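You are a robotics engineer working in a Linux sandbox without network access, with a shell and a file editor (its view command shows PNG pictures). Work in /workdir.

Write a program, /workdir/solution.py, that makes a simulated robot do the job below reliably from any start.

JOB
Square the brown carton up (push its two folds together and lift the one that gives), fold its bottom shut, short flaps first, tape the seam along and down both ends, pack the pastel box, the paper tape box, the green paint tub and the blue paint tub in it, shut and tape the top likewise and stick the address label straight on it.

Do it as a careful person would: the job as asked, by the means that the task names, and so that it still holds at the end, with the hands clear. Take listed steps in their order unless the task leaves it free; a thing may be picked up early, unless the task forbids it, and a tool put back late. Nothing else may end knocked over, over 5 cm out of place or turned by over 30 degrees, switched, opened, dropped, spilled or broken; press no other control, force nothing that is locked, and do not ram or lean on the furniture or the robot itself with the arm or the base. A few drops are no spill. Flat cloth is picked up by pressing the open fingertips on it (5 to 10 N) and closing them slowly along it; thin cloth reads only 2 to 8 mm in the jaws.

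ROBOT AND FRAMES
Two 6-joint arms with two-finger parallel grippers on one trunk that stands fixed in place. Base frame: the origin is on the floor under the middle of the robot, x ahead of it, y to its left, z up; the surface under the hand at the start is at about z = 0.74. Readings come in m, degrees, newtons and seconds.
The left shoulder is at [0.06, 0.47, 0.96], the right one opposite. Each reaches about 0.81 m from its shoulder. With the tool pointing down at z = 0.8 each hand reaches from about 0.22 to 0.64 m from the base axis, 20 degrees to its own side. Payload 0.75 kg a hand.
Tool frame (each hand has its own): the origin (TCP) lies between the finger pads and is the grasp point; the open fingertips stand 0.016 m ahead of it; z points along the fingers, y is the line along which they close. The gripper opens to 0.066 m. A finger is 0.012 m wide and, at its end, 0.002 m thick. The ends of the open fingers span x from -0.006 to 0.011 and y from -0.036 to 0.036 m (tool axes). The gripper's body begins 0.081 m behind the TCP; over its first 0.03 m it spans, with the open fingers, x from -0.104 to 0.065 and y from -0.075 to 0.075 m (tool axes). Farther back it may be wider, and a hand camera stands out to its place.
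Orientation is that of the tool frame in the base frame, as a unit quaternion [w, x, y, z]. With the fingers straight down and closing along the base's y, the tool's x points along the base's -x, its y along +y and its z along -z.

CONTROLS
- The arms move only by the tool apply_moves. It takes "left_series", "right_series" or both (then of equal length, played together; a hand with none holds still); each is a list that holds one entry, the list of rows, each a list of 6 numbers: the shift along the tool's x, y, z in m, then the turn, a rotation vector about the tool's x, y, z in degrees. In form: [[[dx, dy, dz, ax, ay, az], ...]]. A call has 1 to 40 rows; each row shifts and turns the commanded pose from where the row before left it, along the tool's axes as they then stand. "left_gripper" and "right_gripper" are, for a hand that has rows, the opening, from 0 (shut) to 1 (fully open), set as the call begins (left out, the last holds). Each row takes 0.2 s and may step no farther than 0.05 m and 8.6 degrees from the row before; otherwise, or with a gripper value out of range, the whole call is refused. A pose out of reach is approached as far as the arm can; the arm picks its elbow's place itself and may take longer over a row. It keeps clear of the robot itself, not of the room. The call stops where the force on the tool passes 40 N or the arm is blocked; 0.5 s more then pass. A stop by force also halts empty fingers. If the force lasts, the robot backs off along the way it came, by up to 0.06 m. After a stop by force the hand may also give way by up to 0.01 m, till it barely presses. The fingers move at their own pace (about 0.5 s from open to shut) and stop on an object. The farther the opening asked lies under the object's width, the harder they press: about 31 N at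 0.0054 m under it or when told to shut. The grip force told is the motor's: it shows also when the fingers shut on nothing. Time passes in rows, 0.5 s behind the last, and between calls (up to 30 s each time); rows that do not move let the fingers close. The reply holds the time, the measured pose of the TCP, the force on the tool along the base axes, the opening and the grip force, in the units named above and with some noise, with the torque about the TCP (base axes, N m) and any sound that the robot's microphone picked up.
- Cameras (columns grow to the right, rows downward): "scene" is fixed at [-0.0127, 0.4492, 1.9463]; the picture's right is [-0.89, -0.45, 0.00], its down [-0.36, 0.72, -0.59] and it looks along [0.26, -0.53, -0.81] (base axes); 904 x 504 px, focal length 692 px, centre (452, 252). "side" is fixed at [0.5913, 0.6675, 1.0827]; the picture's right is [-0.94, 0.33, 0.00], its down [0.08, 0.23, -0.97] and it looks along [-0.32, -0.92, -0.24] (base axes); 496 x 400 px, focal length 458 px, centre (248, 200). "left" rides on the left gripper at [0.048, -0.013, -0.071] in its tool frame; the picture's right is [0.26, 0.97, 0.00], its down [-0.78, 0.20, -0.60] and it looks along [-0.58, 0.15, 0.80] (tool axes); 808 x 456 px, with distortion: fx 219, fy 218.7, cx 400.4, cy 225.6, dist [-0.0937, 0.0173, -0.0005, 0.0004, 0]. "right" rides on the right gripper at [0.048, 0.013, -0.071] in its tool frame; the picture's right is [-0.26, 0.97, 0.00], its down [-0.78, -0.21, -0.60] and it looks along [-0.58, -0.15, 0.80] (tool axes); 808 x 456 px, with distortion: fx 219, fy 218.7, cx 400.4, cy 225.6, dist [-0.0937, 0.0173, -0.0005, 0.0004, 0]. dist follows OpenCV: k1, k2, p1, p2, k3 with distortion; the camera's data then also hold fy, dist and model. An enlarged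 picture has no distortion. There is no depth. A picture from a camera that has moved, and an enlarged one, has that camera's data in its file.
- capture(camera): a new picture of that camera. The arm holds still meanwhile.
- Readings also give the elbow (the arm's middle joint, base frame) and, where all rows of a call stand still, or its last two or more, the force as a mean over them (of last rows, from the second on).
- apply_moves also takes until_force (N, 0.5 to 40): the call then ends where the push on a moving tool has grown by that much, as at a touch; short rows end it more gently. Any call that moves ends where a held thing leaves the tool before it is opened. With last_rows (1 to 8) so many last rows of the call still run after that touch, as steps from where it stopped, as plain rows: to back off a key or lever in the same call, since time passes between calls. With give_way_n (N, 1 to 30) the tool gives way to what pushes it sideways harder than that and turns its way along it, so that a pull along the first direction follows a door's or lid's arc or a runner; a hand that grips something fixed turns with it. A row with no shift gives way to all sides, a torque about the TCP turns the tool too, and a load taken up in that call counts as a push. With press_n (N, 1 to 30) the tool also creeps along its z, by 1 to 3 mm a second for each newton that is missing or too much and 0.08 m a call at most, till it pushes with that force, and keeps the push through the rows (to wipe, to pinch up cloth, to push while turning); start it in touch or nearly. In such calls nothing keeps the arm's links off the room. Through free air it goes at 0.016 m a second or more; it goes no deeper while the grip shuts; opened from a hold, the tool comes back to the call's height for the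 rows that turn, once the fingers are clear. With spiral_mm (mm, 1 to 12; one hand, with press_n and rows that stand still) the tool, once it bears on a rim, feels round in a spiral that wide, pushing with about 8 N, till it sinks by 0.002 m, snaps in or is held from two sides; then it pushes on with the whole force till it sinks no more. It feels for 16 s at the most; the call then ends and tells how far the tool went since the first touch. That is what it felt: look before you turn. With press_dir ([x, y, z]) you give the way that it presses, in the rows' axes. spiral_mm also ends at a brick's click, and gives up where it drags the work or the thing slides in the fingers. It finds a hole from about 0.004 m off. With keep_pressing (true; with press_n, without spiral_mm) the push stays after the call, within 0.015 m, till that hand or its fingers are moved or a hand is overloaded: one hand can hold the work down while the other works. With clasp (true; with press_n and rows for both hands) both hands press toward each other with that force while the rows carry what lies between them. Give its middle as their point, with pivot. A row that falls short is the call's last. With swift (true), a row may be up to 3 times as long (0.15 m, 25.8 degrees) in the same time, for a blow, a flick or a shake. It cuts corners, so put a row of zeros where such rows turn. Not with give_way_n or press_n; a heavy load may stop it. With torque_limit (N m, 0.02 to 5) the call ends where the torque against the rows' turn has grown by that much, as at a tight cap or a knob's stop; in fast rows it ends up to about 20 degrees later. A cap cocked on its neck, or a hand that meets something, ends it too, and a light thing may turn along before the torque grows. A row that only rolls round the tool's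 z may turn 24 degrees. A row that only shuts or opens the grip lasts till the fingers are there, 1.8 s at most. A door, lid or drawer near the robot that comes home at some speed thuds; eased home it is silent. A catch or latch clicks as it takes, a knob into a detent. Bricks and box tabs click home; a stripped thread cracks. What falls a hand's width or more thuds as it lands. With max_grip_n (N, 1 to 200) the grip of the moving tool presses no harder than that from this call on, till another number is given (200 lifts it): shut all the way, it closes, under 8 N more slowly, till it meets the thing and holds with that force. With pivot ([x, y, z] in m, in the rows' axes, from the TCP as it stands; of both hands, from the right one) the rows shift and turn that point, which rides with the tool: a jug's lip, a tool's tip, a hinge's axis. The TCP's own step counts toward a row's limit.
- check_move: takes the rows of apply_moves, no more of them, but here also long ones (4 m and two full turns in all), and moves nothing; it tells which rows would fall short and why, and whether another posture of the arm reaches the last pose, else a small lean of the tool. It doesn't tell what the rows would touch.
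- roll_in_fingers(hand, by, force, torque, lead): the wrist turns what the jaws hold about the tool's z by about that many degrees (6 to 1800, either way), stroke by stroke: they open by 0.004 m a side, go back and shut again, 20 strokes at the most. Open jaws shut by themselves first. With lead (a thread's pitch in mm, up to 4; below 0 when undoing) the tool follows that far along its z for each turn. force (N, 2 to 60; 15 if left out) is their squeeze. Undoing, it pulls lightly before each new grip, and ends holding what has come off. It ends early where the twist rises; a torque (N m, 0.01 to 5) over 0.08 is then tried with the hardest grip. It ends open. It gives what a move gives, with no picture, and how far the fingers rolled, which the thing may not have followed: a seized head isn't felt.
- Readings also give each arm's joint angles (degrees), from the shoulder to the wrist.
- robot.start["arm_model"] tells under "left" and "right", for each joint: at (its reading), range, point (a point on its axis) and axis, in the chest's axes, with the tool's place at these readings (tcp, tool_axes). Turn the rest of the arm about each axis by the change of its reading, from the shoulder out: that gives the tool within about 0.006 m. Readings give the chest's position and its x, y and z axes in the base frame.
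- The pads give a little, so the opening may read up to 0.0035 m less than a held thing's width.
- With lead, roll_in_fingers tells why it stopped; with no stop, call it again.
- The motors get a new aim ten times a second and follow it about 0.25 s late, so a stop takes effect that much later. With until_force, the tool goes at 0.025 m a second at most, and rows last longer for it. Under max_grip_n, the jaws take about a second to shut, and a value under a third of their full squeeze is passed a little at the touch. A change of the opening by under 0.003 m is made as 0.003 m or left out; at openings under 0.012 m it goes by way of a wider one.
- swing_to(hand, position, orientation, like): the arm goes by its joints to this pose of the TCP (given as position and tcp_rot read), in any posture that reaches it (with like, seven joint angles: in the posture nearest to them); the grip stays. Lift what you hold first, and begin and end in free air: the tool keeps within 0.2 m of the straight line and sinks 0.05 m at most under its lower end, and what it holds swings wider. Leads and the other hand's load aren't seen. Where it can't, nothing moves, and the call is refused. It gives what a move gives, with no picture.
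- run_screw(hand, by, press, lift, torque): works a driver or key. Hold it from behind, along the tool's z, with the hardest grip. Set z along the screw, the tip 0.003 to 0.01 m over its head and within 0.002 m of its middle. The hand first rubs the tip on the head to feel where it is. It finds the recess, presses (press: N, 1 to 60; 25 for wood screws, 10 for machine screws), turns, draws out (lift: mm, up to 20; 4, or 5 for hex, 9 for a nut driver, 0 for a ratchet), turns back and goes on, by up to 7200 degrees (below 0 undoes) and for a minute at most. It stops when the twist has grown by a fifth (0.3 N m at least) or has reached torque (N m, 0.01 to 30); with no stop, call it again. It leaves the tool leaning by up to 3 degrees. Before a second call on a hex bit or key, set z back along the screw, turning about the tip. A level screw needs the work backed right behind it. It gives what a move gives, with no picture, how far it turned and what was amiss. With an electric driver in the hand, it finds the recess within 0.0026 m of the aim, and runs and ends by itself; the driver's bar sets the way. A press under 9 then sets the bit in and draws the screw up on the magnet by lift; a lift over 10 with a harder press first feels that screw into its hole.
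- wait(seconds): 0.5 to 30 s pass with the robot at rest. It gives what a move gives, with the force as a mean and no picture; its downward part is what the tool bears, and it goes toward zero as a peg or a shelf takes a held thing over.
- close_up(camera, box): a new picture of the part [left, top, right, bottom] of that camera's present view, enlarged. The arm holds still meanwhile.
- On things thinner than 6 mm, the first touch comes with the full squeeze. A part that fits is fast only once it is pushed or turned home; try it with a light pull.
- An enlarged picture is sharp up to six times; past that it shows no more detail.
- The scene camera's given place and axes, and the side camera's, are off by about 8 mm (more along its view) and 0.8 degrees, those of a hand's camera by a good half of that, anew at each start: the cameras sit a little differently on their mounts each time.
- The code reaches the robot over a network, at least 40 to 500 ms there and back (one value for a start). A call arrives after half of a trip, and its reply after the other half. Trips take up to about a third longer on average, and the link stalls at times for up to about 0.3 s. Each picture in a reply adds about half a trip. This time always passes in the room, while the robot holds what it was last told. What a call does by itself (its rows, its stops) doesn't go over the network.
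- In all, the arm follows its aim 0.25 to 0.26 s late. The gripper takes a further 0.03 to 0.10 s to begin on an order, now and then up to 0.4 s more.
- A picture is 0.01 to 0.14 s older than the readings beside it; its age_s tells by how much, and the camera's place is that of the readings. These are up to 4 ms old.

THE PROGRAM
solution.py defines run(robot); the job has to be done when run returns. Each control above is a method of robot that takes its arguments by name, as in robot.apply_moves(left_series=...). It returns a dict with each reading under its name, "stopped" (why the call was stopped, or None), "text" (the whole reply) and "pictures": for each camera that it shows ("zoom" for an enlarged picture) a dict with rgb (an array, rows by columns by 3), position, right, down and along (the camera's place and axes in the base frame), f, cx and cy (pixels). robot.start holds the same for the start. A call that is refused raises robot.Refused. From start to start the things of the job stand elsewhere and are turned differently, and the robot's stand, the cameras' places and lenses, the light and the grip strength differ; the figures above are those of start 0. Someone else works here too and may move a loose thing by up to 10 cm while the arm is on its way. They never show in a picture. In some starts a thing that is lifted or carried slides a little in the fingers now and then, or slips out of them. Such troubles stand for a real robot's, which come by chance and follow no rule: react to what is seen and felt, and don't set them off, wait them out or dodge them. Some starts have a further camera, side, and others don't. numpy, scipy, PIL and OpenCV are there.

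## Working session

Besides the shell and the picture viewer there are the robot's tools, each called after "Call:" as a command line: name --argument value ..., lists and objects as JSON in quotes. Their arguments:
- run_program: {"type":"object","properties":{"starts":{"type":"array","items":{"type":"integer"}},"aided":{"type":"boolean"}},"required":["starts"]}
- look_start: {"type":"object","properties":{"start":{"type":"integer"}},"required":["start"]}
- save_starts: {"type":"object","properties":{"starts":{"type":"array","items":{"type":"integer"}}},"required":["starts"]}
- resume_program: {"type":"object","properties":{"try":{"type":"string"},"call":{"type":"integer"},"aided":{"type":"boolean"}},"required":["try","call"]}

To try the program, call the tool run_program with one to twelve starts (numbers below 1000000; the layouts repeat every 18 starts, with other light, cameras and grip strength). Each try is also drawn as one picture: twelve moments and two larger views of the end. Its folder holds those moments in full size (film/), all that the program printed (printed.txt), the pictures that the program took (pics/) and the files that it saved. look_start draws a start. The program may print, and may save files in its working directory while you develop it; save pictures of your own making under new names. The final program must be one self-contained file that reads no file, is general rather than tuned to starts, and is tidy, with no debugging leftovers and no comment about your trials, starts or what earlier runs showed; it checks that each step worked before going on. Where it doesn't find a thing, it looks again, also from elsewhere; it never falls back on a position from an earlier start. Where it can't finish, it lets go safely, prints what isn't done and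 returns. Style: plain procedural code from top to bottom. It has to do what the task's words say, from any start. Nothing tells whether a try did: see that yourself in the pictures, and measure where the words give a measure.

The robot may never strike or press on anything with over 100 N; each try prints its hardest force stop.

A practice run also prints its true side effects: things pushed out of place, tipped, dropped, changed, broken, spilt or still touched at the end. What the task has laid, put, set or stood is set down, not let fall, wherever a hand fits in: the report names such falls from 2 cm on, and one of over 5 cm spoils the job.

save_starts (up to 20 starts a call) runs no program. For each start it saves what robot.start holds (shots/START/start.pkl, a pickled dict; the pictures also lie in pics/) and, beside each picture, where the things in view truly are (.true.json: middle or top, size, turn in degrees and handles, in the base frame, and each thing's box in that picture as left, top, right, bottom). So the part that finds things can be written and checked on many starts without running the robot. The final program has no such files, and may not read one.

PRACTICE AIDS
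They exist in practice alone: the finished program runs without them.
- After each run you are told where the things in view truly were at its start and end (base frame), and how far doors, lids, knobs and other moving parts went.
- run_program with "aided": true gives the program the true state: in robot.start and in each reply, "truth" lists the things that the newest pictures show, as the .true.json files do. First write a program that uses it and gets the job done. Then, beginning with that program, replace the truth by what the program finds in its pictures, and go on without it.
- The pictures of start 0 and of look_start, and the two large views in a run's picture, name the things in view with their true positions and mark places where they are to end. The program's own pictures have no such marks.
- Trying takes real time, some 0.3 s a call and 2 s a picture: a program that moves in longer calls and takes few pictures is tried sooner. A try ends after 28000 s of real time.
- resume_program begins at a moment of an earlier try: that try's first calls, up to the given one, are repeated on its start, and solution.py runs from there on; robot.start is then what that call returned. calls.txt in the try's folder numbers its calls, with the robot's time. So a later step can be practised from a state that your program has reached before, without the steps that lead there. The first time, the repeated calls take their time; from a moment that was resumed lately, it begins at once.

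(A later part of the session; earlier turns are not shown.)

Call:
run_program --starts '[7,8]' --aided true

```text
start 7: the program ran to its end; ended at 966 s after 393 calls; force stops 0; side effects: kit paint green is still touched; kit paint blue is still touched; kit tapes is still touched; picture: runs/083_start7/film.png
truly, at the start (base frame, m): brown carton middle [0.351, -0.136, 0.742], turned -66.0 degrees; pastel box middle [0.305, 0.077, 0.75], turned -4.0 degrees; brown carton inside top [0.311, -0.154, 0.813], turned -66.0 degrees; paper tape box middle [0.4, 0.196, 0.755], turned -26.0 degrees; green paint tub middle [0.51, -0.047, 0.76], turned -75.0 degrees; blue paint tub middle [0.429, 0.042, 0.76], turned 22.0 degrees; address label middle [0.535, 0.093, 0.815], turned -66.0 degrees; brown carton back wall middle [0.407, -0.264, 0.751], turned to 178.0 degrees (shut 90.0, open 0.0); brown carton back top flap middle [0.486, -0.23, 0.751], turned to 0.0 degrees (shut 90.0, open 0.0); brown carton back bottom flap middle [0.328, -0.299, 0.751], turned to 0.0 degrees (shut 90.0, open 0.0); brown carton front top flap middle [0.431, -0.102, 0.742], turned to 0.0 degrees (shut 90.0, open 0.0); brown carton left wall middle [0.339, -0.108, 0.748], turned to 2.0 degrees (shut 90.0, open 0.0); brown carton front bottom flap middle [0.272, -0.17, 0.742], turned to 0.0 degrees (shut 90.0, open 0.0); brown carton left top flap middle [0.415, -0.076, 0.748], turned to 0.0 degrees (shut 90.0, open 0.0); blue tape gun middle [0.437, -0.494, 0.769], turned 4.0 degrees; brown carton left bottom flap middle [0.264, -0.141, 0.748], turned to 0.0 degrees (shut 90.0, open 0.0)
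truly, at the end (base frame, m): brown carton middle [0.311, -0.199, 0.792], turned 156.0 degrees; pastel box middle [0.396, -0.145, 0.757], turned -112.0 degrees; brown carton inside top [0.34, -0.133, 0.748], turned 156.0 degrees; paper tape box middle [0.104, 0.041, 0.848], turned -91.0 degrees; green paint tub middle [0.022, -0.073, 0.853], turned -28.0 degrees; blue paint tub middle [0.104, -0.07, 0.853], turned -3.0 degrees; address label middle [0.535, 0.093, 0.815], turned -66.0 degrees; brown carton right top flap middle [0.245, -0.09, 0.875], turned to 0.0 degrees (shut 90.0, open 0.0); orange brush pen cap middle [0.267, 0.33, 0.768], turned -90.0 degrees; green brush pen cap middle [0.267, 0.29, 0.768], turned -90.0 degrees; pen deck middle [0.357, 0.41, 0.756], turned -90.0 degrees; brown carton right wall middle [0.245, -0.09, 0.792], turned to 87.2 degrees (shut 90.0, open 0.0); cap board middle [0.267, 0.41, 0.751], turned -90.0 degrees; deck rest middle [0.357, 0.41, 0.746], turned -90.0 degrees; pillar knob middle [0.472, 0.36, 0.765], turned -90.0 degrees; pillar knob middle [0.472, 0.3, 0.765], turned -90.0 degrees
truly, parts that move: brown carton back wall turns from 90 (shut) to 0 (open) degrees: 178 at the start, 48.2 to 178 on the way, 92.8 at the end; brown carton back top flap turns from 90 (shut) to 0 (open) degrees: 0 at the start, -80.7 to 2.4 on the way, -47.1 at the end; brown carton back bottom flap turns from 90 (shut) to 0 (open) degrees: 0 at the start, 0 to 90.4 on the way, 90.2 at the end; brown carton front top flap turns from 90 (shut) to 0 (open) degrees: 0 at the start, -80.6 to 0.3 on the way, -47 at the end; brown carton left wall turns from 90 (shut) to 0 (open) degrees: 2 at the start, 2 to 131.8 on the way, 87.2 at the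 end; brown carton front bottom flap turns from 90 (shut) to 0 (open) degrees: 0 at the start, -0.6 to 90.5 on the way, 90.3 at the end; brown carton left top flap turns from 90 (shut) to 0 (open) degrees: 0 at the start, 0 to 0 on the way, -0 at the end; brown carton left bottom flap turns from 90 (shut) to 0 (open) degrees: 0 at the start, 0 to 157.8 on the way, 90 at the end

start 8: the program ran to its end; ended at 932 s after 313 calls; force stops 0; side effects: kit gun is still touched; kit paint green is still touched; kit paint blue is still touched; kit pastels is still touched; kit tapes is still touched; picture: runs/083_start8/film.png
truly, at the start (base frame, m): brown carton middle [0.277, -0.089, 0.742], turned -102.0 degrees; pastel box middle [0.359, 0.074, 0.75], turned -3.0 degrees; brown carton inside top [0.234, -0.08, 0.813], turned -102.0 degrees; paper tape box middle [0.348, 0.205, 0.755], turned -137.0 degrees; green paint tub middle [0.263, 0.09, 0.76], turned 59.0 degrees; blue paint tub middle [0.476, -0.002, 0.76], turned 94.0 degrees; address label middle [0.517, 0.156, 0.815], turned -127.0 degrees; brown carton left top flap middle [0.364, -0.076, 0.748], turned to 0.0 degrees (shut 90.0, open 0.0); brown carton front top flap middle [0.362, -0.107, 0.742], turned to 0.0 degrees (shut 90.0, open 0.0); brown carton left wall middle [0.283, -0.06, 0.748], turned to 2.0 degrees (shut 90.0, open 0.0); brown carton back top flap middle [0.334, -0.244, 0.751], turned to 0.0 degrees (shut 90.0, open 0.0); brown carton back wall middle [0.249, -0.226, 0.751], turned to 178.0 degrees (shut 90.0, open 0.0); brown carton left bottom flap middle [0.203, -0.043, 0.748], turned to 0.0 degrees (shut 90.0, open 0.0); brown carton front bottom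 flap middle [0.193, -0.072, 0.742], turned to 0.0 degrees (shut 90.0, open 0.0); brown carton back bottom flap middle [0.164, -0.209, 0.751], turned to 0.0 degrees (shut 90.0, open 0.0); label feeder middle [0.547, 0.134, 0.777], turned -127.0 degrees
truly, at the end (base frame, m): brown carton middle [0.301, -0.189, 0.861], turned -14.0 degrees; pastel box middle [0.023, 0.044, 0.843], turned -90.0 degrees; brown carton inside top [0.319, -0.12, 0.906], turned -14.0 degrees; paper tape box middle [0.104, 0.042, 0.848], turned 90.0 degrees; green paint tub middle [0.023, -0.068, 0.853], turned 32.0 degrees; blue paint tub middle [0.103, -0.068, 0.853], turned 135.0 degrees; address label middle [0.517, 0.156, 0.815], turned -127.0 degrees; blue tape gun middle [0.146, -0.245, 1.086], turned -32.0 degrees; brown carton back bottom flap middle [0.334, -0.086, 0.912], turned to 90.4 degrees (shut 90.0, open 0.0); brown carton back wall middle [0.343, -0.052, 0.861], turned to 92.7 degrees (shut 90.0, open 0.0); brown carton right bottom flap middle [0.386, -0.136, 0.907], turned to 92.3 degrees (shut 90.0, open 0.0); brown carton left bottom flap middle [0.257, -0.106, 0.908], turned to 90.3 degrees (shut 90.0, open 0.0); brown carton front bottom flap middle [0.31, -0.155, 0.912], turned to 90.3 degrees (shut 90.0, open 0.0); brown carton left wall middle [0.223, -0.095, 0.861], turned to 87.3 degrees (shut 90.0, open 0.0); brown carton right wall middle [0.421, -0.146, 0.861], turned to 87.3 degrees (shut 90.0, open 0.0); brown carton back top flap middle [0.343, -0.052, 0.775], turned to 1.1 degrees (shut 90.0, open 0.0)
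truly, parts that move: brown carton left top flap turns from 90 (shut) to 0 (open) degrees: 0 at the start, 0 to 0 on the way, 0 at the end; brown carton front top flap turns from 90 (shut) to 0 (open) degrees: 0 at the start, -1.2 to 0.3 on the way, 0.2 at the end; brown carton left wall turns from 90 (shut) to 0 (open) degrees: 2 at the start, 2 to 134 on the way, 87.3 at the end; brown carton back top flap turns from 90 (shut) to 0 (open) degrees: 0 at the start, 0 to 2.6 on the way, 1.1 at the end; brown carton back wall turns from 90 (shut) to 0 (open) degrees: 178 at the start, 46 to 178 on the way, 92.7 at the end; brown carton left bottom flap turns from 90 (shut) to 0 (open) degrees: 0 at the start, 0 to 152.2 on the way, 90.3 at the end; brown carton front bottom flap turns from 90 (shut) to 0 (open) degrees: 0 at the start, 0 to 90.3 on the way, 90.3 at the end; brown carton back bottom flap turns from 90 (shut) to 0 (open) degrees: 0 at the start, 0 to 90.4 on the way, 90.4 at the end
```

```bash
cd /workdir && for d in $(ls -d runs/* | sort -V | tail -2); do echo "#### $d"; cut -c1-150 $d/log.txt; done
```

```text
#### runs/083_start7
== 0 look the table over
  34   match flat carton 0.46 350,-130,-70 err -1,6,-4
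MARK 1 37 t 90
== 1 set the goods aside
  40   match tape gun 0.49 438,-494,5 err 1,0,1
  42   match tape gun 0.66 436,-492,5 err -1,2,1
  49   match paper tape box 0.36 395,196,152 err -5,0,-2
  49   match green paint tub 0.50 501,-43,0 err -9,4,0
  49   match blue paint tub 0.51 426,44,0 err -3,2,0
MARK 2 124 t 259
== 2 square the carton up
 129   match flat carton 0.60 350,-136,-65 err -1,0,1
 129   fit 0.87 349,-134 -66.6 1.7
 129 find_lying -> [[0.349, -0.134, 0.74], -66.628, 1.748]
 145   match flat carton 0.57 326,-130,-90 err 1,2,-1
 145   fit 0.73 322,-131 -88.6 1.9
 145 find_lying -> [[0.322, -0.131, 0.74], -88.649, 1.92]
       B pushed 326,-142,813 yaw -89 tilt 0 lw 84.0 | B l0 r? f0 b0 | T l0 r0 f? b0
 172   fit 0.59 323,-133 -88.6 84.9
 172   fit 0.19 340,-132 -91.6 10.5
 172   fit 0.22 330,-132 -88.6 11.7
 172   fit 0.38 323,-132 -88.3 60.5
 172 find_lying -> [[0.323, -0.133, 0.74], -88.591, 84.913]
       B  326,-142,813 yaw -89 tilt 0 lw 84.0 | B l0 r0 f? b0 | T l0 r0 f? b0
MARK 3 172 t 407
== 3 stand it bottom up
 191   fit 0.82 298,-139 -88.9 90.4 2.4 0.9
 191 find_carton 0 0 -> [2.416, 0.92]
       B  302,-141,861 yaw -90 tilt 90 lw 91.0 | B l0 r0 f0 b0 | T l0 r0 f? b?
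MARK 4 191 t 464
== 4 fold the bottom shut
 199 >> apply_moves stopped in row 2 (left hand): the held thing left the tool; the commanded pose is now the measured o
 203 >> apply_moves stopped in row 1 (left hand): the held thing left the tool; the commanded pose is now the measured o
       B short 310,-139,861 yaw -91 tilt 90 lw 90.2 | B l96 r92 f0 b0 | T l0 r0 f? b?
 214   fit 0.75 308,-138 -90.0 89.4 -3.1 1.5
 214 find_carton 95 0 -> [-3.065, 1.506]
 225   fit 0.71 314,-123 -15.9 88.4 0.6 1.2
 225 find_carton 95 0 -> [0.562, 1.219]
 237 fold_long 0 -> True
       B long 316,-124,861 yaw -16 tilt 90 lw 87.2 | B l96 r92 f52 b50 | T l? r? f0 b1
 242   fit 0.73 315,-121 -16.2 87.0 52.8 52.2
 242 find_carton 95 52 -> [52.801, 52.19]
       B  316,-124,861 yaw -16 tilt 90 lw 87.2 | B l96 r92 f52 b50 | T l0 r? f0 b1
MARK 5 242 t 603
== 5 tape the bottom
 244   match tape gun 0.67 436,-492,5 err -1,2,1
 250   fit 0.79 -59,-17 -0.0 52.0
 250 see_hang -> True
 253   fit 0.75 314,-123 -17.0 88.1 53.1 45.3
 253 find_carton 95 52 -> [53.137, 45.281]
 273 touch_wall [0.108, 0.103, 0.098, 0.093, 0.088, 0.083] -0.045 110 -> 0.08299999999999998
 290 >> apply_moves  heard: snap, rip
 290 touch_wall [-0.106, -0.102, -0.098, -0.094, -0.09] -0.02 36 -> -0.102
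 292 >> apply_moves  heard: snap
 297 lay_tape -> [2, 11, 1]
       B taped 316,-124,861 yaw -15 tilt 90 lw 87.2 | B l96 r92 f90 b90 | T l? r? f? b1
       gun in tool 45,-15,46 tilt 90 [0.968, 1.299]
       T blue tape gun 438,-492,769 yaw 4.0 tilt 0 [0.74, 0.798]
 309   fit 0.60 314,-122 -15.7 87.6 86.2 86.7
 309 find_carton 95 90 -> [86.189, 86.661]
       B  316,-124,861 yaw -15 tilt 90 lw 87.2 | B l96 r? f90 b90 | T l0 r? f0 b1
MARK 6 309 t 783
== 6 turn the carton over
 313 >> apply_moves  right hand out of reach, approached as far as the arm can: row 3 (row 3: the arm would meet the robot's body; 
 317 >> apply_moves  right hand out of reach, approached as far as the arm can: row 2 (row 2: the arm would meet the robot's body; 
 321 >> apply_moves  right hand out of reach, approached as far as the arm can: row 1 (row 1: the arm would meet the robot's body; 
 325 >> apply_moves  right hand out of reach, approached as far as the arm can: row 1 (row 1: the arm would meet the robot's body; 
 329 >> apply_moves  right hand out of reach, approached as far as the arm can: row 1 (row 1: the arm would meet the robot's body; 
 342   fit 0.68 302,-141 4.3 93.6 2.0 2.8
 342 find_carton 0 0 -> [2.043, 2.797]
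       B  303,-142,792 yaw -176 tilt 90 lw 87.2 | B l? r90 f90 b90 | T l0 r0 f0 b0
MARK 7 342 t 846
== 7 open its top wide
 360   fit 0.69 334,-131 -24.5 94.1 -46.1 -46.6
 360 find_carton 0 -47 -> [-46.102, -46.574]
       B  338,-132,792 yaw 156 tilt 90 lw 87.2 | B l? r90 f90 b90 | T l0 r0 f-47 b-47
MARK 8 360 t 905
== 8 pack the goods
 381 lower_in pastel box -> True
       T pastel box 396,-145,757 yaw -112.0 tilt 0 [0.747, 0.767]
       B  338,-132,792 yaw 156 tilt 90 lw 87.2 | B l90 r? f? b90 | T l0 r0 f-47 b-47
 383   match paper tape box 0.18 88,21,178 err -16,-20,89
 385   match paper tape box 0.25 90,36,92 err -14,-5,3
 387   match paper tape box 0.21 56,42,90 err -48,1,1
 389   match paper tape box 0.19 119,15,2 err 15,-26,-87
 391   match paper tape box 0.23 100,41,92 err -4,0,3
 393   match paper tape box 0.21 56,41,90 err -48,0,1
Traceback (most recent call last):
  File "solution.py", line 1517, in run
    try: f(robot)
         ~^^^^^^^
  File "solution.py", line 1541, in run
    log('==',k,STEPS[k][0]); STEPS[k][1](); S['step']=k+1
                             ~~~~~~~~~~~^^
  File "solution.py", line 1339, in pack_all
    pack(name)
    ~~~~^^^^^^
  File "solution.py", line 1333, in pack
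    raise Failed('the %s could not be packed' % name)
<run_path>.Failed: the paper tape box could not be packed

END call 393 t 965
#### runs/083_start8
== 0 look the table over
  33   match flat carton 0.56 284,-76,-95 err 7,13,7
MARK 1 36 t 107
== 1 set the goods aside
  39   match tape gun 0.57 410,-498,5 err -1,-4,-1
  41   match tape gun 0.68 409,-498,8 err -2,-4,2
  68   match blue paint tub 0.49 474,-2,0 err -2,0,0
MARK 2 123 t 317
== 2 square the carton up
 128   fit 0.57 275,-90 -101.1 2.3
 128 find_lying -> [[0.275, -0.09, 0.74], -101.111, 2.276]
 143   fit 0.97 316,-127 -90.4 2.1
 143 find_lying -> [[0.316, -0.127, 0.74], -90.441, 2.097]
       B pushed 320,-134,813 yaw -91 tilt 0 lw 85.2 | B l0 r? f0 b0 | T l0 r0 f? b0
 170   fit 0.84 318,-130 -90.2 86.3
 170   fit 0.42 318,-128 -90.1 -2.4
 170   fit 0.53 318,-128 -90.0 41.2
 170   fit 0.84 318,-130 -90.2 86.3
 170 find_lying -> [[0.318, -0.13, 0.74], -90.203, 86.31]
       B  320,-134,813 yaw -91 tilt 0 lw 85.2 | B l0 r0 f? b0 | T l0 r0 f? b0
MARK 3 170 t 480
== 3 stand it bottom up
 190   fit 0.87 299,-140 -90.3 90.7 -1.1 -0.1
 190 find_carton 0 0 -> [-1.126, -0.058]
       B  300,-139,861 yaw -90 tilt 90 lw 89.8 | B l0 r0 f0 b0 | T l0 r0 f? b?
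MARK 4 190 t 547
== 4 fold the bottom shut
 199 >> apply_moves stopped in row 3 (right hand): the held thing left the tool; the commanded pose is now the measured 
       B short 308,-140,861 yaw -91 tilt 90 lw 90.2 | B l89 r92 f0 b0 | T l0 r0 f? b?
 210   fit 0.80 307,-142 -91.0 90.9 -1.2 -0.4
 210 find_carton 95 0 -> [-1.164, -0.401]
 222   fit 0.77 319,-123 -14.8 86.5 2.0 -3.3
 222 find_carton 95 0 -> [1.96, -3.339]
 234 fold_long 0 -> True
       B long 322,-120,861 yaw -15 tilt 90 lw 87.2 | B l89 r92 f52 b49 | T l? r? f0 b1
 239   fit 0.71 319,-122 -13.5 87.1 54.1 50.1
 239 find_carton 95 52 -> [54.092, 50.088]
       B  322,-120,861 yaw -15 tilt 90 lw 87.2 | B l89 r92 f52 b49 | T l0 r? f0 b?
MARK 5 239 t 707
== 5 tape the bottom
 241   match tape gun 0.67 409,-497,8 err -2,-3,2
 250   fit 0.24 -51,-13 -0.0 63.8
 250 see_hang -> False
       T blue tape gun 420,-494,769 yaw 8.0 tilt 0 [0.74, 0.798]
 260   match tape gun 0.54 418,-498,5 err -2,-4,-3
 262   match tape gun 0.68 418,-498,9 err -2,-4,1
 268   fit 0.75 -59,-15 -0.0 51.4
 268 see_hang -> True
 271   fit 0.65 320,-124 -13.9 87.6 54.7 49.7
 271 find_carton 95 52 -> [54.707, 49.705]
 284 touch_wall [0.108, 0.103, 0.098, 0.093, 0.088, 0.083] -0.045 110 -> 0.08299999999999998
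 299 >> apply_moves  heard: snap, rip
 299 touch_wall [-0.106, -0.102, -0.098, -0.094, -0.09] -0.02 36 -> -0.102
 301 >> apply_moves  heard: snap
 306 >> apply_moves stopped in row 8 (right hand): the arm was blocked (upper arm on something outside); the commanded p
 309 lay_tape -> [1, 11, 1]
       B taped 322,-120,861 yaw -14 tilt 90 lw 87.3 | B l90 r92 f90 b90 | T l? r? f? b1
       gun in tool 45,-17,51 tilt 88 [0.949, 1.28]
 310 >> apply_moves stopped in row 4 (right hand): the arm was blocked (upper arm on something outside); the commanded p
solution.py", line 1288, in tape_seam
    lay_gun()
    ~~~~~~~^^
  File "solution.py", line 1527, in w
    r=g(*a,**k); f(r,*a); return r
  File "solution.py", line 1202, in lay_gun
    go('right', (p + 0.01 * Z, R), step=0.015)
    ~~^^^^^^^^^^^^^^^^^^^^^^^^^^^^^^^^^^^^^^^^
  File "solution.py", line 247, in go
    return move({h: list(way) or [(None, None)]}, grip={} if grip is None else {h: grip}, **options)
  File "solution.py", line 241, in move
    raise Failed('the %s arm has no way to %s' % (h, np.round(p + d, 3)))
<run_path>.Failed: the right arm has no way to [ 0.419 -0.511  0.907]

END call 313 t 931
```

```bash
cd /workdir; ls; ls src dev; wc -l src/*.py; cat src/h_run.py; cat dev/full.py; cat dev/mk.py
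```

```text
dev
pics
runs
shots
solution.py
src
start0
dev:
b.py
c1.py
cal.py
cal2.pkl
cal2.py
cal3.py
cal4.py
cal5.py
calfit.py
camerr.py
data.py
dbg.py
design.py
e1.py
e10.py
e11.py
e12.py
e13.py
e14.py
e15.py
e16.py
e17.py
e18.py
e19.py
e2.py
e20.py
e21.py
e22.py
e23.py
e24.py
e25.py
e26.py
e27.py
e28.py
e3.py
e4.py
e5.py
e6.py
e7.py
e8.py
e9.py
f1.py
f2.py
f3.py
f4.py
full.py
g1.py
g1b.py
g2.py
g3.py
g4.py
g5.py
h1.py
h2.py
kin.py
kin1.py
last.sh
lay.py
lay2.py
lays.py
lib0.py
m.py
mk.py
mock.py
p1.py
p2.py
p3.py
p4.py
p5.py
plan1.py
plan2.py
q1.py
q2.py
q2b.py
t1.py
t10.py
t11.py
t2.py
t20.py
t21.py
t3.py
t4.py
t5.py
t6.py
t7.py
t8.py
t9.py
tools.py
vis0.py
z.sh

src:
a_motion.py
b_vision.py
c_goods.py
d_square.py
e_carton.py
f_tape.py
g_pack.py
h_run.py
  304 src/a_motion.py
  297 src/b_vision.py
  219 src/c_goods.py
  102 src/d_square.py
  198 src/e_carton.py
  160 src/f_tape.py
  110 src/g_pack.py
   16 src/h_run.py
 1406 total
# ------------------------------------------------------------------ the job

STEPS = [
    ('look the table over', get_ready),
    ('set the goods aside', clear_table),
    ('square the carton up', square_up),
    ('stand it bottom up', stand_up),
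    ('fold the bottom shut', fold_shut),
    ('tape the bottom', tape_seam),
    ('turn the carton over', flip),
    ('open its top wide', splay),
    ('pack the goods', pack_all),
    ('fold the top shut', fold_shut),
    ('tape the top', tape_seam),
    ('stick the label on', stick_label),
]
traced('find_carton','lay_tape','touch_wall','see_hang','fold_long','lower_in','find_lying')
after('fold_short',lambda r:tell('short'))
after('fold_long',lambda r,*a:tell('long'))
after('push_folds',lambda r,*a:tell('pushed'))
after('lay_tape',lambda r:(tell('taped'),inhand()))
after('lay_gun',lambda r:tell_of('gun'))
after('lower_in',lambda r,n:(tell_of(n),tell()))
after('find_carton',lambda r,*a:overlay('c') if S['fit'][1]<0.58 else 0)
@guarded
def run(robot):
    begin(robot); S['mute']=True
    for k in range(S.get('step',0),len(STEPS)):
        log('==',k,STEPS[k][0]); STEPS[k][1](); S['step']=k+1
        if k>1: tell()
        mark('%d'%(k+1))
        if k in(5,8,10,11): peek('scene',frame()[0],0.25)
    rest(*HANDS); tell_of('label','paint','pastel','paper'); peek('scene',frame()[0],0.25)
#!/usr/bin/env python3
"""mk.py exp [run ck]: solution.py = src/*.py + dev/dbg.py + dev/exp.py"""
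import sys,pickle,base64,zlib,glob
res=None
if len(sys.argv)>2:
    run=glob.glob('/workdir/runs/%s*'%(sys.argv[2] if '_' in sys.argv[2] else sys.argv[2].zfill(3)+'_'))[0]
    raw=open(run+'/ck_%s.pkl'%sys.argv[3],'rb').read(); res=base64.b64encode(zlib.compress(raw)).decode()
    print('resume try',run.split('/')[-1],'call',pickle.loads(raw)['n'])
src='RESUME=%r\n'%res+'\n\n'.join(open(f).read() for f in sorted(glob.glob('/workdir/src/*.py')))+open('/workdir/dev/dbg.py').read()+open('/workdir/dev/%s.py'%sys.argv[1]).read()
compile(src,'s','exec')
open('/workdir/solution.py','w').write(src)
```

```bash
cd /workdir; cat src/a_motion.py
```

```text
from itertools import product

import numpy as np
import cv2
from scipy.ndimage import map_coordinates
from scipy.optimize import least_squares
from scipy.spatial.transform import Rotation

HANDS = ('left', 'right')
X, Y, Z = np.eye(3)
TABLE = 0.74
OPEN = 0.066
TIP = np.array([0.002, 0.0, 0.016])
LIMITS = np.array([[-175, 175], [-104, 70], [2, 178], [-175, 175], [-105, 126], [-175, 175]], float)
GIVE = np.array([0.57, 0.22, 0.22, 0.9, 0.9, 0.0])
WRIST_TO_TOOL = np.array([[0, 0, 1], [0, 1, 0], [-1, 0, 0.0]])
S = {}


class Failed(Exception):
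    """A step could not be done."""


# ---------------------------------------------------------------- geometry

def V(*a):
    return np.array(a, float)


def cs(deg):
    return np.cos(np.radians(deg)), np.sin(np.radians(deg))


def wrap(deg, period=360):
    return (deg + period / 2) % period - period / 2


def rot(axis, deg):
    c, s = cs(deg)
    x, y, z = axis
    return c * np.eye(3) + s * np.array([[0, -z, y], [z, 0, -x], [-y, x, 0]]) + (1 - c) * np.outer(axis, axis)


def turn_of(R):
    return np.degrees(Rotation.from_matrix(R).as_rotvec())


def turned(vector):
    return Rotation.from_rotvec(np.radians(vector)).as_matrix()


def heading(d):
    return np.degrees(np.arctan2(d[1], d[0]))


def axes(yaw):
    c, s = cs(yaw)
    return V(c, s, 0), V(-s, c, 0)


def aim(yaw=0, pitch=0, roll=0):
    """Tool axes: the fingers rise by pitch from straight down toward yaw, then roll about themselves."""
    return rot(Z, yaw) @ rot(Y, -pitch) @ np.diag([-1.0, 1, -1]) @ rot(Z, roll)


def put(point, R, part=TIP):
    """The tool pose that brings a part of the hand (tool axes) to a point."""
    return point - R @ part, R


# -------------------------------------------------------------- kinematics

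def shoulder(h):
    return V(0.06, 0.47 if h == 'left' else -0.47, 0.96)


def chain(h, q):
    """Elbow, wrist, TCP and tool axes at these joint angles."""
    s = -1 if h == 'left' else 1
    R = rot(Z, s * q[0]) @ rot(Y, q[1])
    elbow = shoulder(h) + R @ V(0.06, 0, 0.3)
    R = R @ rot(Y, q[2] - 90)
    wrist = elbow + 0.3 * R[:, 0]
    R = R @ rot(X, s * q[3]) @ rot(Y, q[4]) @ rot(X, s * q[5])
    return elbow, wrist, wrist + 0.2 * R[:, 0], R @ WRIST_TO_TOOL


def fk(h, q):
    return chain(h, q)[2:]


def ik(h, p, R, bend=1):
    """Joint angles for a pose, the wrist bent down (1) or up (-1); None where the arm can't take it."""
    s = -1 if h == 'left' else 1
    w = p - 0.2 * R[:, 2] - shoulder(h)
    a, b, d = np.hypot(0.06, 0.3), 0.3, np.linalg.norm(w)
    if not 0.05 < d < a + b - 0.003:
        return None
    rise = np.degrees(np.arcsin(w[2] / d) + np.arccos((a * a + d * d - b * b) / (2 * a * d)))
    q2 = np.degrees(np.arctan2(0.3, 0.06)) - rise
    q3 = 270 - np.degrees(np.arccos((a * a + b * b - d * d) / (2 * a * b))) - rise - q2
    M = (rot(Z, heading(w)) @ rot(Y, q2 + q3 - 90)).T @ R @ WRIST_TO_TOOL.T
    q4 = np.degrees(np.arctan2(bend * M[1, 0], -bend * M[2, 0]))
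    q6 = np.degrees(np.arctan2(bend * M[0, 1], bend * M[0, 2]))
    q = V(s * heading(w), q2, q3, s * q4, bend * np.degrees(np.arccos(np.clip(M[0, 0], -1, 1))), s * q6)
    read = q - S['offset', h]
    return q if (read > LIMITS[:, 0] + 1).all() and (read < LIMITS[:, 1] - 1).all() else None


def play(h, q):
    """Middle and half width of the band in which sag and friction let each joint rest off its command."""
    elbow, wrist, tcp, R = chain(h, q)
    s = -1 if h == 'left' else 1
    out, side = axes(heading(wrist - shoulder(h)))
    parts = [(0.75, (elbow + wrist) / 2), (0.75, wrist + 0.085 * R[:, 2])]
    g3 = 9.81 * sum(m * (p - elbow) @ out for m, p in parts)
    g2 = 9.81 * sum(m * (p - shoulder(h)) @ out for m, p in parts + [(0.4, elbow)])
    forearm = (wrist - elbow) / 0.3
    hinges = [(s * Z, shoulder(h)), (side, shoulder(h)), (side, elbow), (s * forearm, wrist),
              (rot(forearm, s * q[3]) @ side, wrist), (s * R[:, 2], wrist)]
    force = -S['push', h] - 9.81 * S['load', h] * Z
    torque = np.array([axis @ np.cross(tcp - p, force) for axis, p in hinges])
    middle = V(0, 0.13 + 0.19 * g2, 0.175 * g3 - 0.07, 0, 0, 0) + GIVE * torque
    half = V(0.18, 0.58 + 0.08 * abs(g2 + torque[1]), 0.23 + 0.075 * abs(g3 + torque[2]), 0.2, 0.25, 0.2)
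    return middle + S['trim', h], half


# ------------------------------------------------------------------ motion

def take(reply):
    """Keep the readings of a reply, with the joints' offsets put right."""
    for h in HANDS:
        if h + '_position' in reply:
            q = np.delete(np.array(reply[h + '_joint angles'], float), 2)
            p, R = fk(h, q + S['offset', h])
            S['read', h] = q
            S['at', h] = p + reply[h + '_position'] - fk(h, q)[0], R
            S['gap', h] = reply[h + '_finger_gap']
            S['force', h] = np.array(reply.get(h + '_mean force', reply[h + '_wrist_force']))
    for line in reply.get('text', '').split('\n'):
        if line.startswith('heard:'):
            S['heard'] += line[6:].replace(',', ' ').split()
    return reply


def call(name, **args):
    return take(getattr(S['robot'], name)(**args))


def wait(seconds):
    while seconds > 0:
        call('wait', seconds=float(np.clip(seconds, 0.5, 30)))
        seconds -= 30


def joints(h):
    return S['read', h] + S['offset', h]


def goal(h):
    return fk(h, S['goal', h])


def swing_joints(h, q):
    """An absolute move by the joints; it also makes the controller's command known again."""
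    order = q - S['offset', h] - play(h, q)[0]
    p, R = fk(h, order)
    x, y, z, w = Rotation.from_matrix(R).as_quat()
    reply = call('swing_to', hand=h, position=p.tolist(), orientation=[w, x, y, z], like=np.insert(order, 2, 0).tolist())
    S['goal', h], S['order', h] = q, order
    if reply['stopped']:
        S['goal', h], S['order', h] = joints(h), S['read', h]
    return reply


def relax(*hands):
    """Command the hands to where they are."""
    for h in hands:
        swing_joints(h, joints(h))


def send(orders, grip={}, **options):
    """Play lists of commanded joint angles, equally long, for one hand or both."""
    poses = {h: [fk(h, q) for q in [S['order', h]] + o] for h, o in orders.items()}
    rows = {h: [] for h in orders}
    for k in range(len(next(iter(orders.values())))):
        steps = {h: (p[k], p[k + 1][0] - p[k][0], turn_of(p[k][1].T @ p[k + 1][1])) for h, p in poses.items()}
        n = int(max(max(np.linalg.norm(d) / 0.049, np.linalg.norm(t) / 8.5) for _, d, t in steps.values())) + 1
        for h, ((_, R), d, t) in steps.items():
            rows[h] += [np.r_[(R @ turned(t * i / n)).T @ d / n, t / n].round(9).tolist() for i in range(n)]
    count = len(next(iter(rows.values())))
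    size = -(-count // -(-count // 40))
    for first in range(0, count, size):
        args = {h + '_series': [r[first:first + size]] for h, r in rows.items()}
        args.update({h + '_gripper': float(np.clip(g / OPEN, 0, 1)) for h, g in grip.items()})
        reply = call('apply_moves', **args, **options)
        if not reply['stopped'] and 'out of reach' in reply['text']:
            reply['stopped'] = 'out of reach'
        if reply['stopped']:
            wait(0.5)
            relax(*(HANDS if 'now the measured one' in reply['text'] else orders))
            return reply['stopped']
    for h, o in orders.items():
        S['order', h] = o[-1]
    return None


def drive(paths, grip={}, hold=0, **options):
    """Follow lists of true joint angles, taking up the friction on the way and letting go of it at the end."""
    orders = {}
    for h, path in paths.items():
        last, side, orders[h] = S['goal', h], np.zeros(6), []
        for q in path:
            middle, half = play(h, q)
            side = np.where(np.abs(q - last) > 0.01, np.sign(q - last), side)
            orders[h].append(q - S['offset', h] - middle + side * half)
            last = q
        orders[h] += [orders[h][-1]] * 2 + [last - S['offset', h] - middle] * (1 + hold)
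        S['goal', h] = last
    return send(orders, grip, **options)


def move(ways, step=0.03, turn=6, **options):
    """Take one hand or both along straight lines through poses (point, axes); None keeps either."""
    ways = {h: w if isinstance(w, list) else [w] for h, w in ways.items()}
    paths = {h: [] for h in ways}
    now = {h: goal(h) for h in ways}
    for k in range(max(map(len, ways.values()))):
        legs = {}
        for h, way in ways.items():
            p, R = way[min(k, len(way) - 1)]
            p, R = now[h][0] if p is None else p, now[h][1] if R is None else R
            legs[h] = now[h], p - now[h][0], turn_of(now[h][1].T @ R)
            now[h] = p, R
        n = int(max(max(np.linalg.norm(d) / step, np.linalg.norm(t) / turn) for _, d, t in legs.values()) - 1e-6) + 1
        for h, ((p, R), d, t) in legs.items():
            for i in range(1, n + 1):
                q = ik(h, p + d * i / n, R @ turned(t * i / n), np.sign(S['goal', h][4]))
                if q is None or np.abs(q - (paths[h] or [S['goal', h]])[-1]).max() > 60:
                    raise Failed('the %s arm has no way to %s' % (h, np.round(p + d, 3)))
                paths[h].append(q)
    return drive(paths, **options)


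def go(h, *way, grip=None, **options):
    return move({h: list(way) or [(None, None)]}, grip={} if grip is None else {h: grip}, **options)


def set_jaws(gap, hands=HANDS, **options):
    move({h: (None, None) for h in hands}, grip={h: gap for h in hands}, hold=2, **options)


def shift(h, d, **options):
    return go(h, (goal(h)[0] + d, None), **options)


def lag(h):
    """How far the hand is from where it was sent."""
    return S['at', h][0] - goal(h)[0]


def settle(*hands, within=0.0015):
    """In free air, correct what the friction model has missed."""
    for _ in range(4):
        off = [h for h in hands if np.linalg.norm(lag(h)) > within]
        if not off:
            return
        paths = {h: [S['goal', h]] for h in off}
        for h in off:
            S['trim', h] = np.clip(S['trim', h] + 0.5 * (joints(h) - S['goal', h]), -1.5, 1.5)
            S['goal', h] = joints(h)
        drive(paths)


def swing(h, pose, bend=1, grip=None):
    """Go to a pose with the hand turning as the joints take it there, and along a straight line if the arm can."""
    q, start = ik(h, *pose, bend), S['goal', h]
    if q is None:
        raise Failed('the %s arm cannot reach %s' % (h, np.round(pose[0], 3)))
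    if q[4] * start[4] <= 0:
        stopped = swing_joints(h, q)['stopped']
        return stopped or (None if grip is None else go(h, grip=grip))
    here = goal(h)[0]
    n = int(max(np.linalg.norm(pose[0] - here) / 0.035, np.abs(q - start).max() / 7)) + 1
    path = [start]
    for t in np.arange(1, n + 1) / n:
        plain = start + (q - start) * t
        p, R = fk(h, plain)
        for share in (1, 0.75, 0.5, 0.25, 0):
            step = ik(h, p + share * (here + (pose[0] - here) * t - p), R, bend)
            if step is not None and np.abs(step - path[-1]).max() < 25:
                break
        path.append(plain if step is None else step)
    return drive({h: path[1:]}, {} if grip is None else {h: grip})


def begin(robot):
    S.clear()
    S.update(robot=robot, heard=[])
    for h in HANDS:
        S['offset', h], S['trim', h] = np.zeros((2, 6))
        S['load', h], S['push', h] = 0.0, np.zeros(3)
    take(robot.start)
    relax(*HANDS)
```

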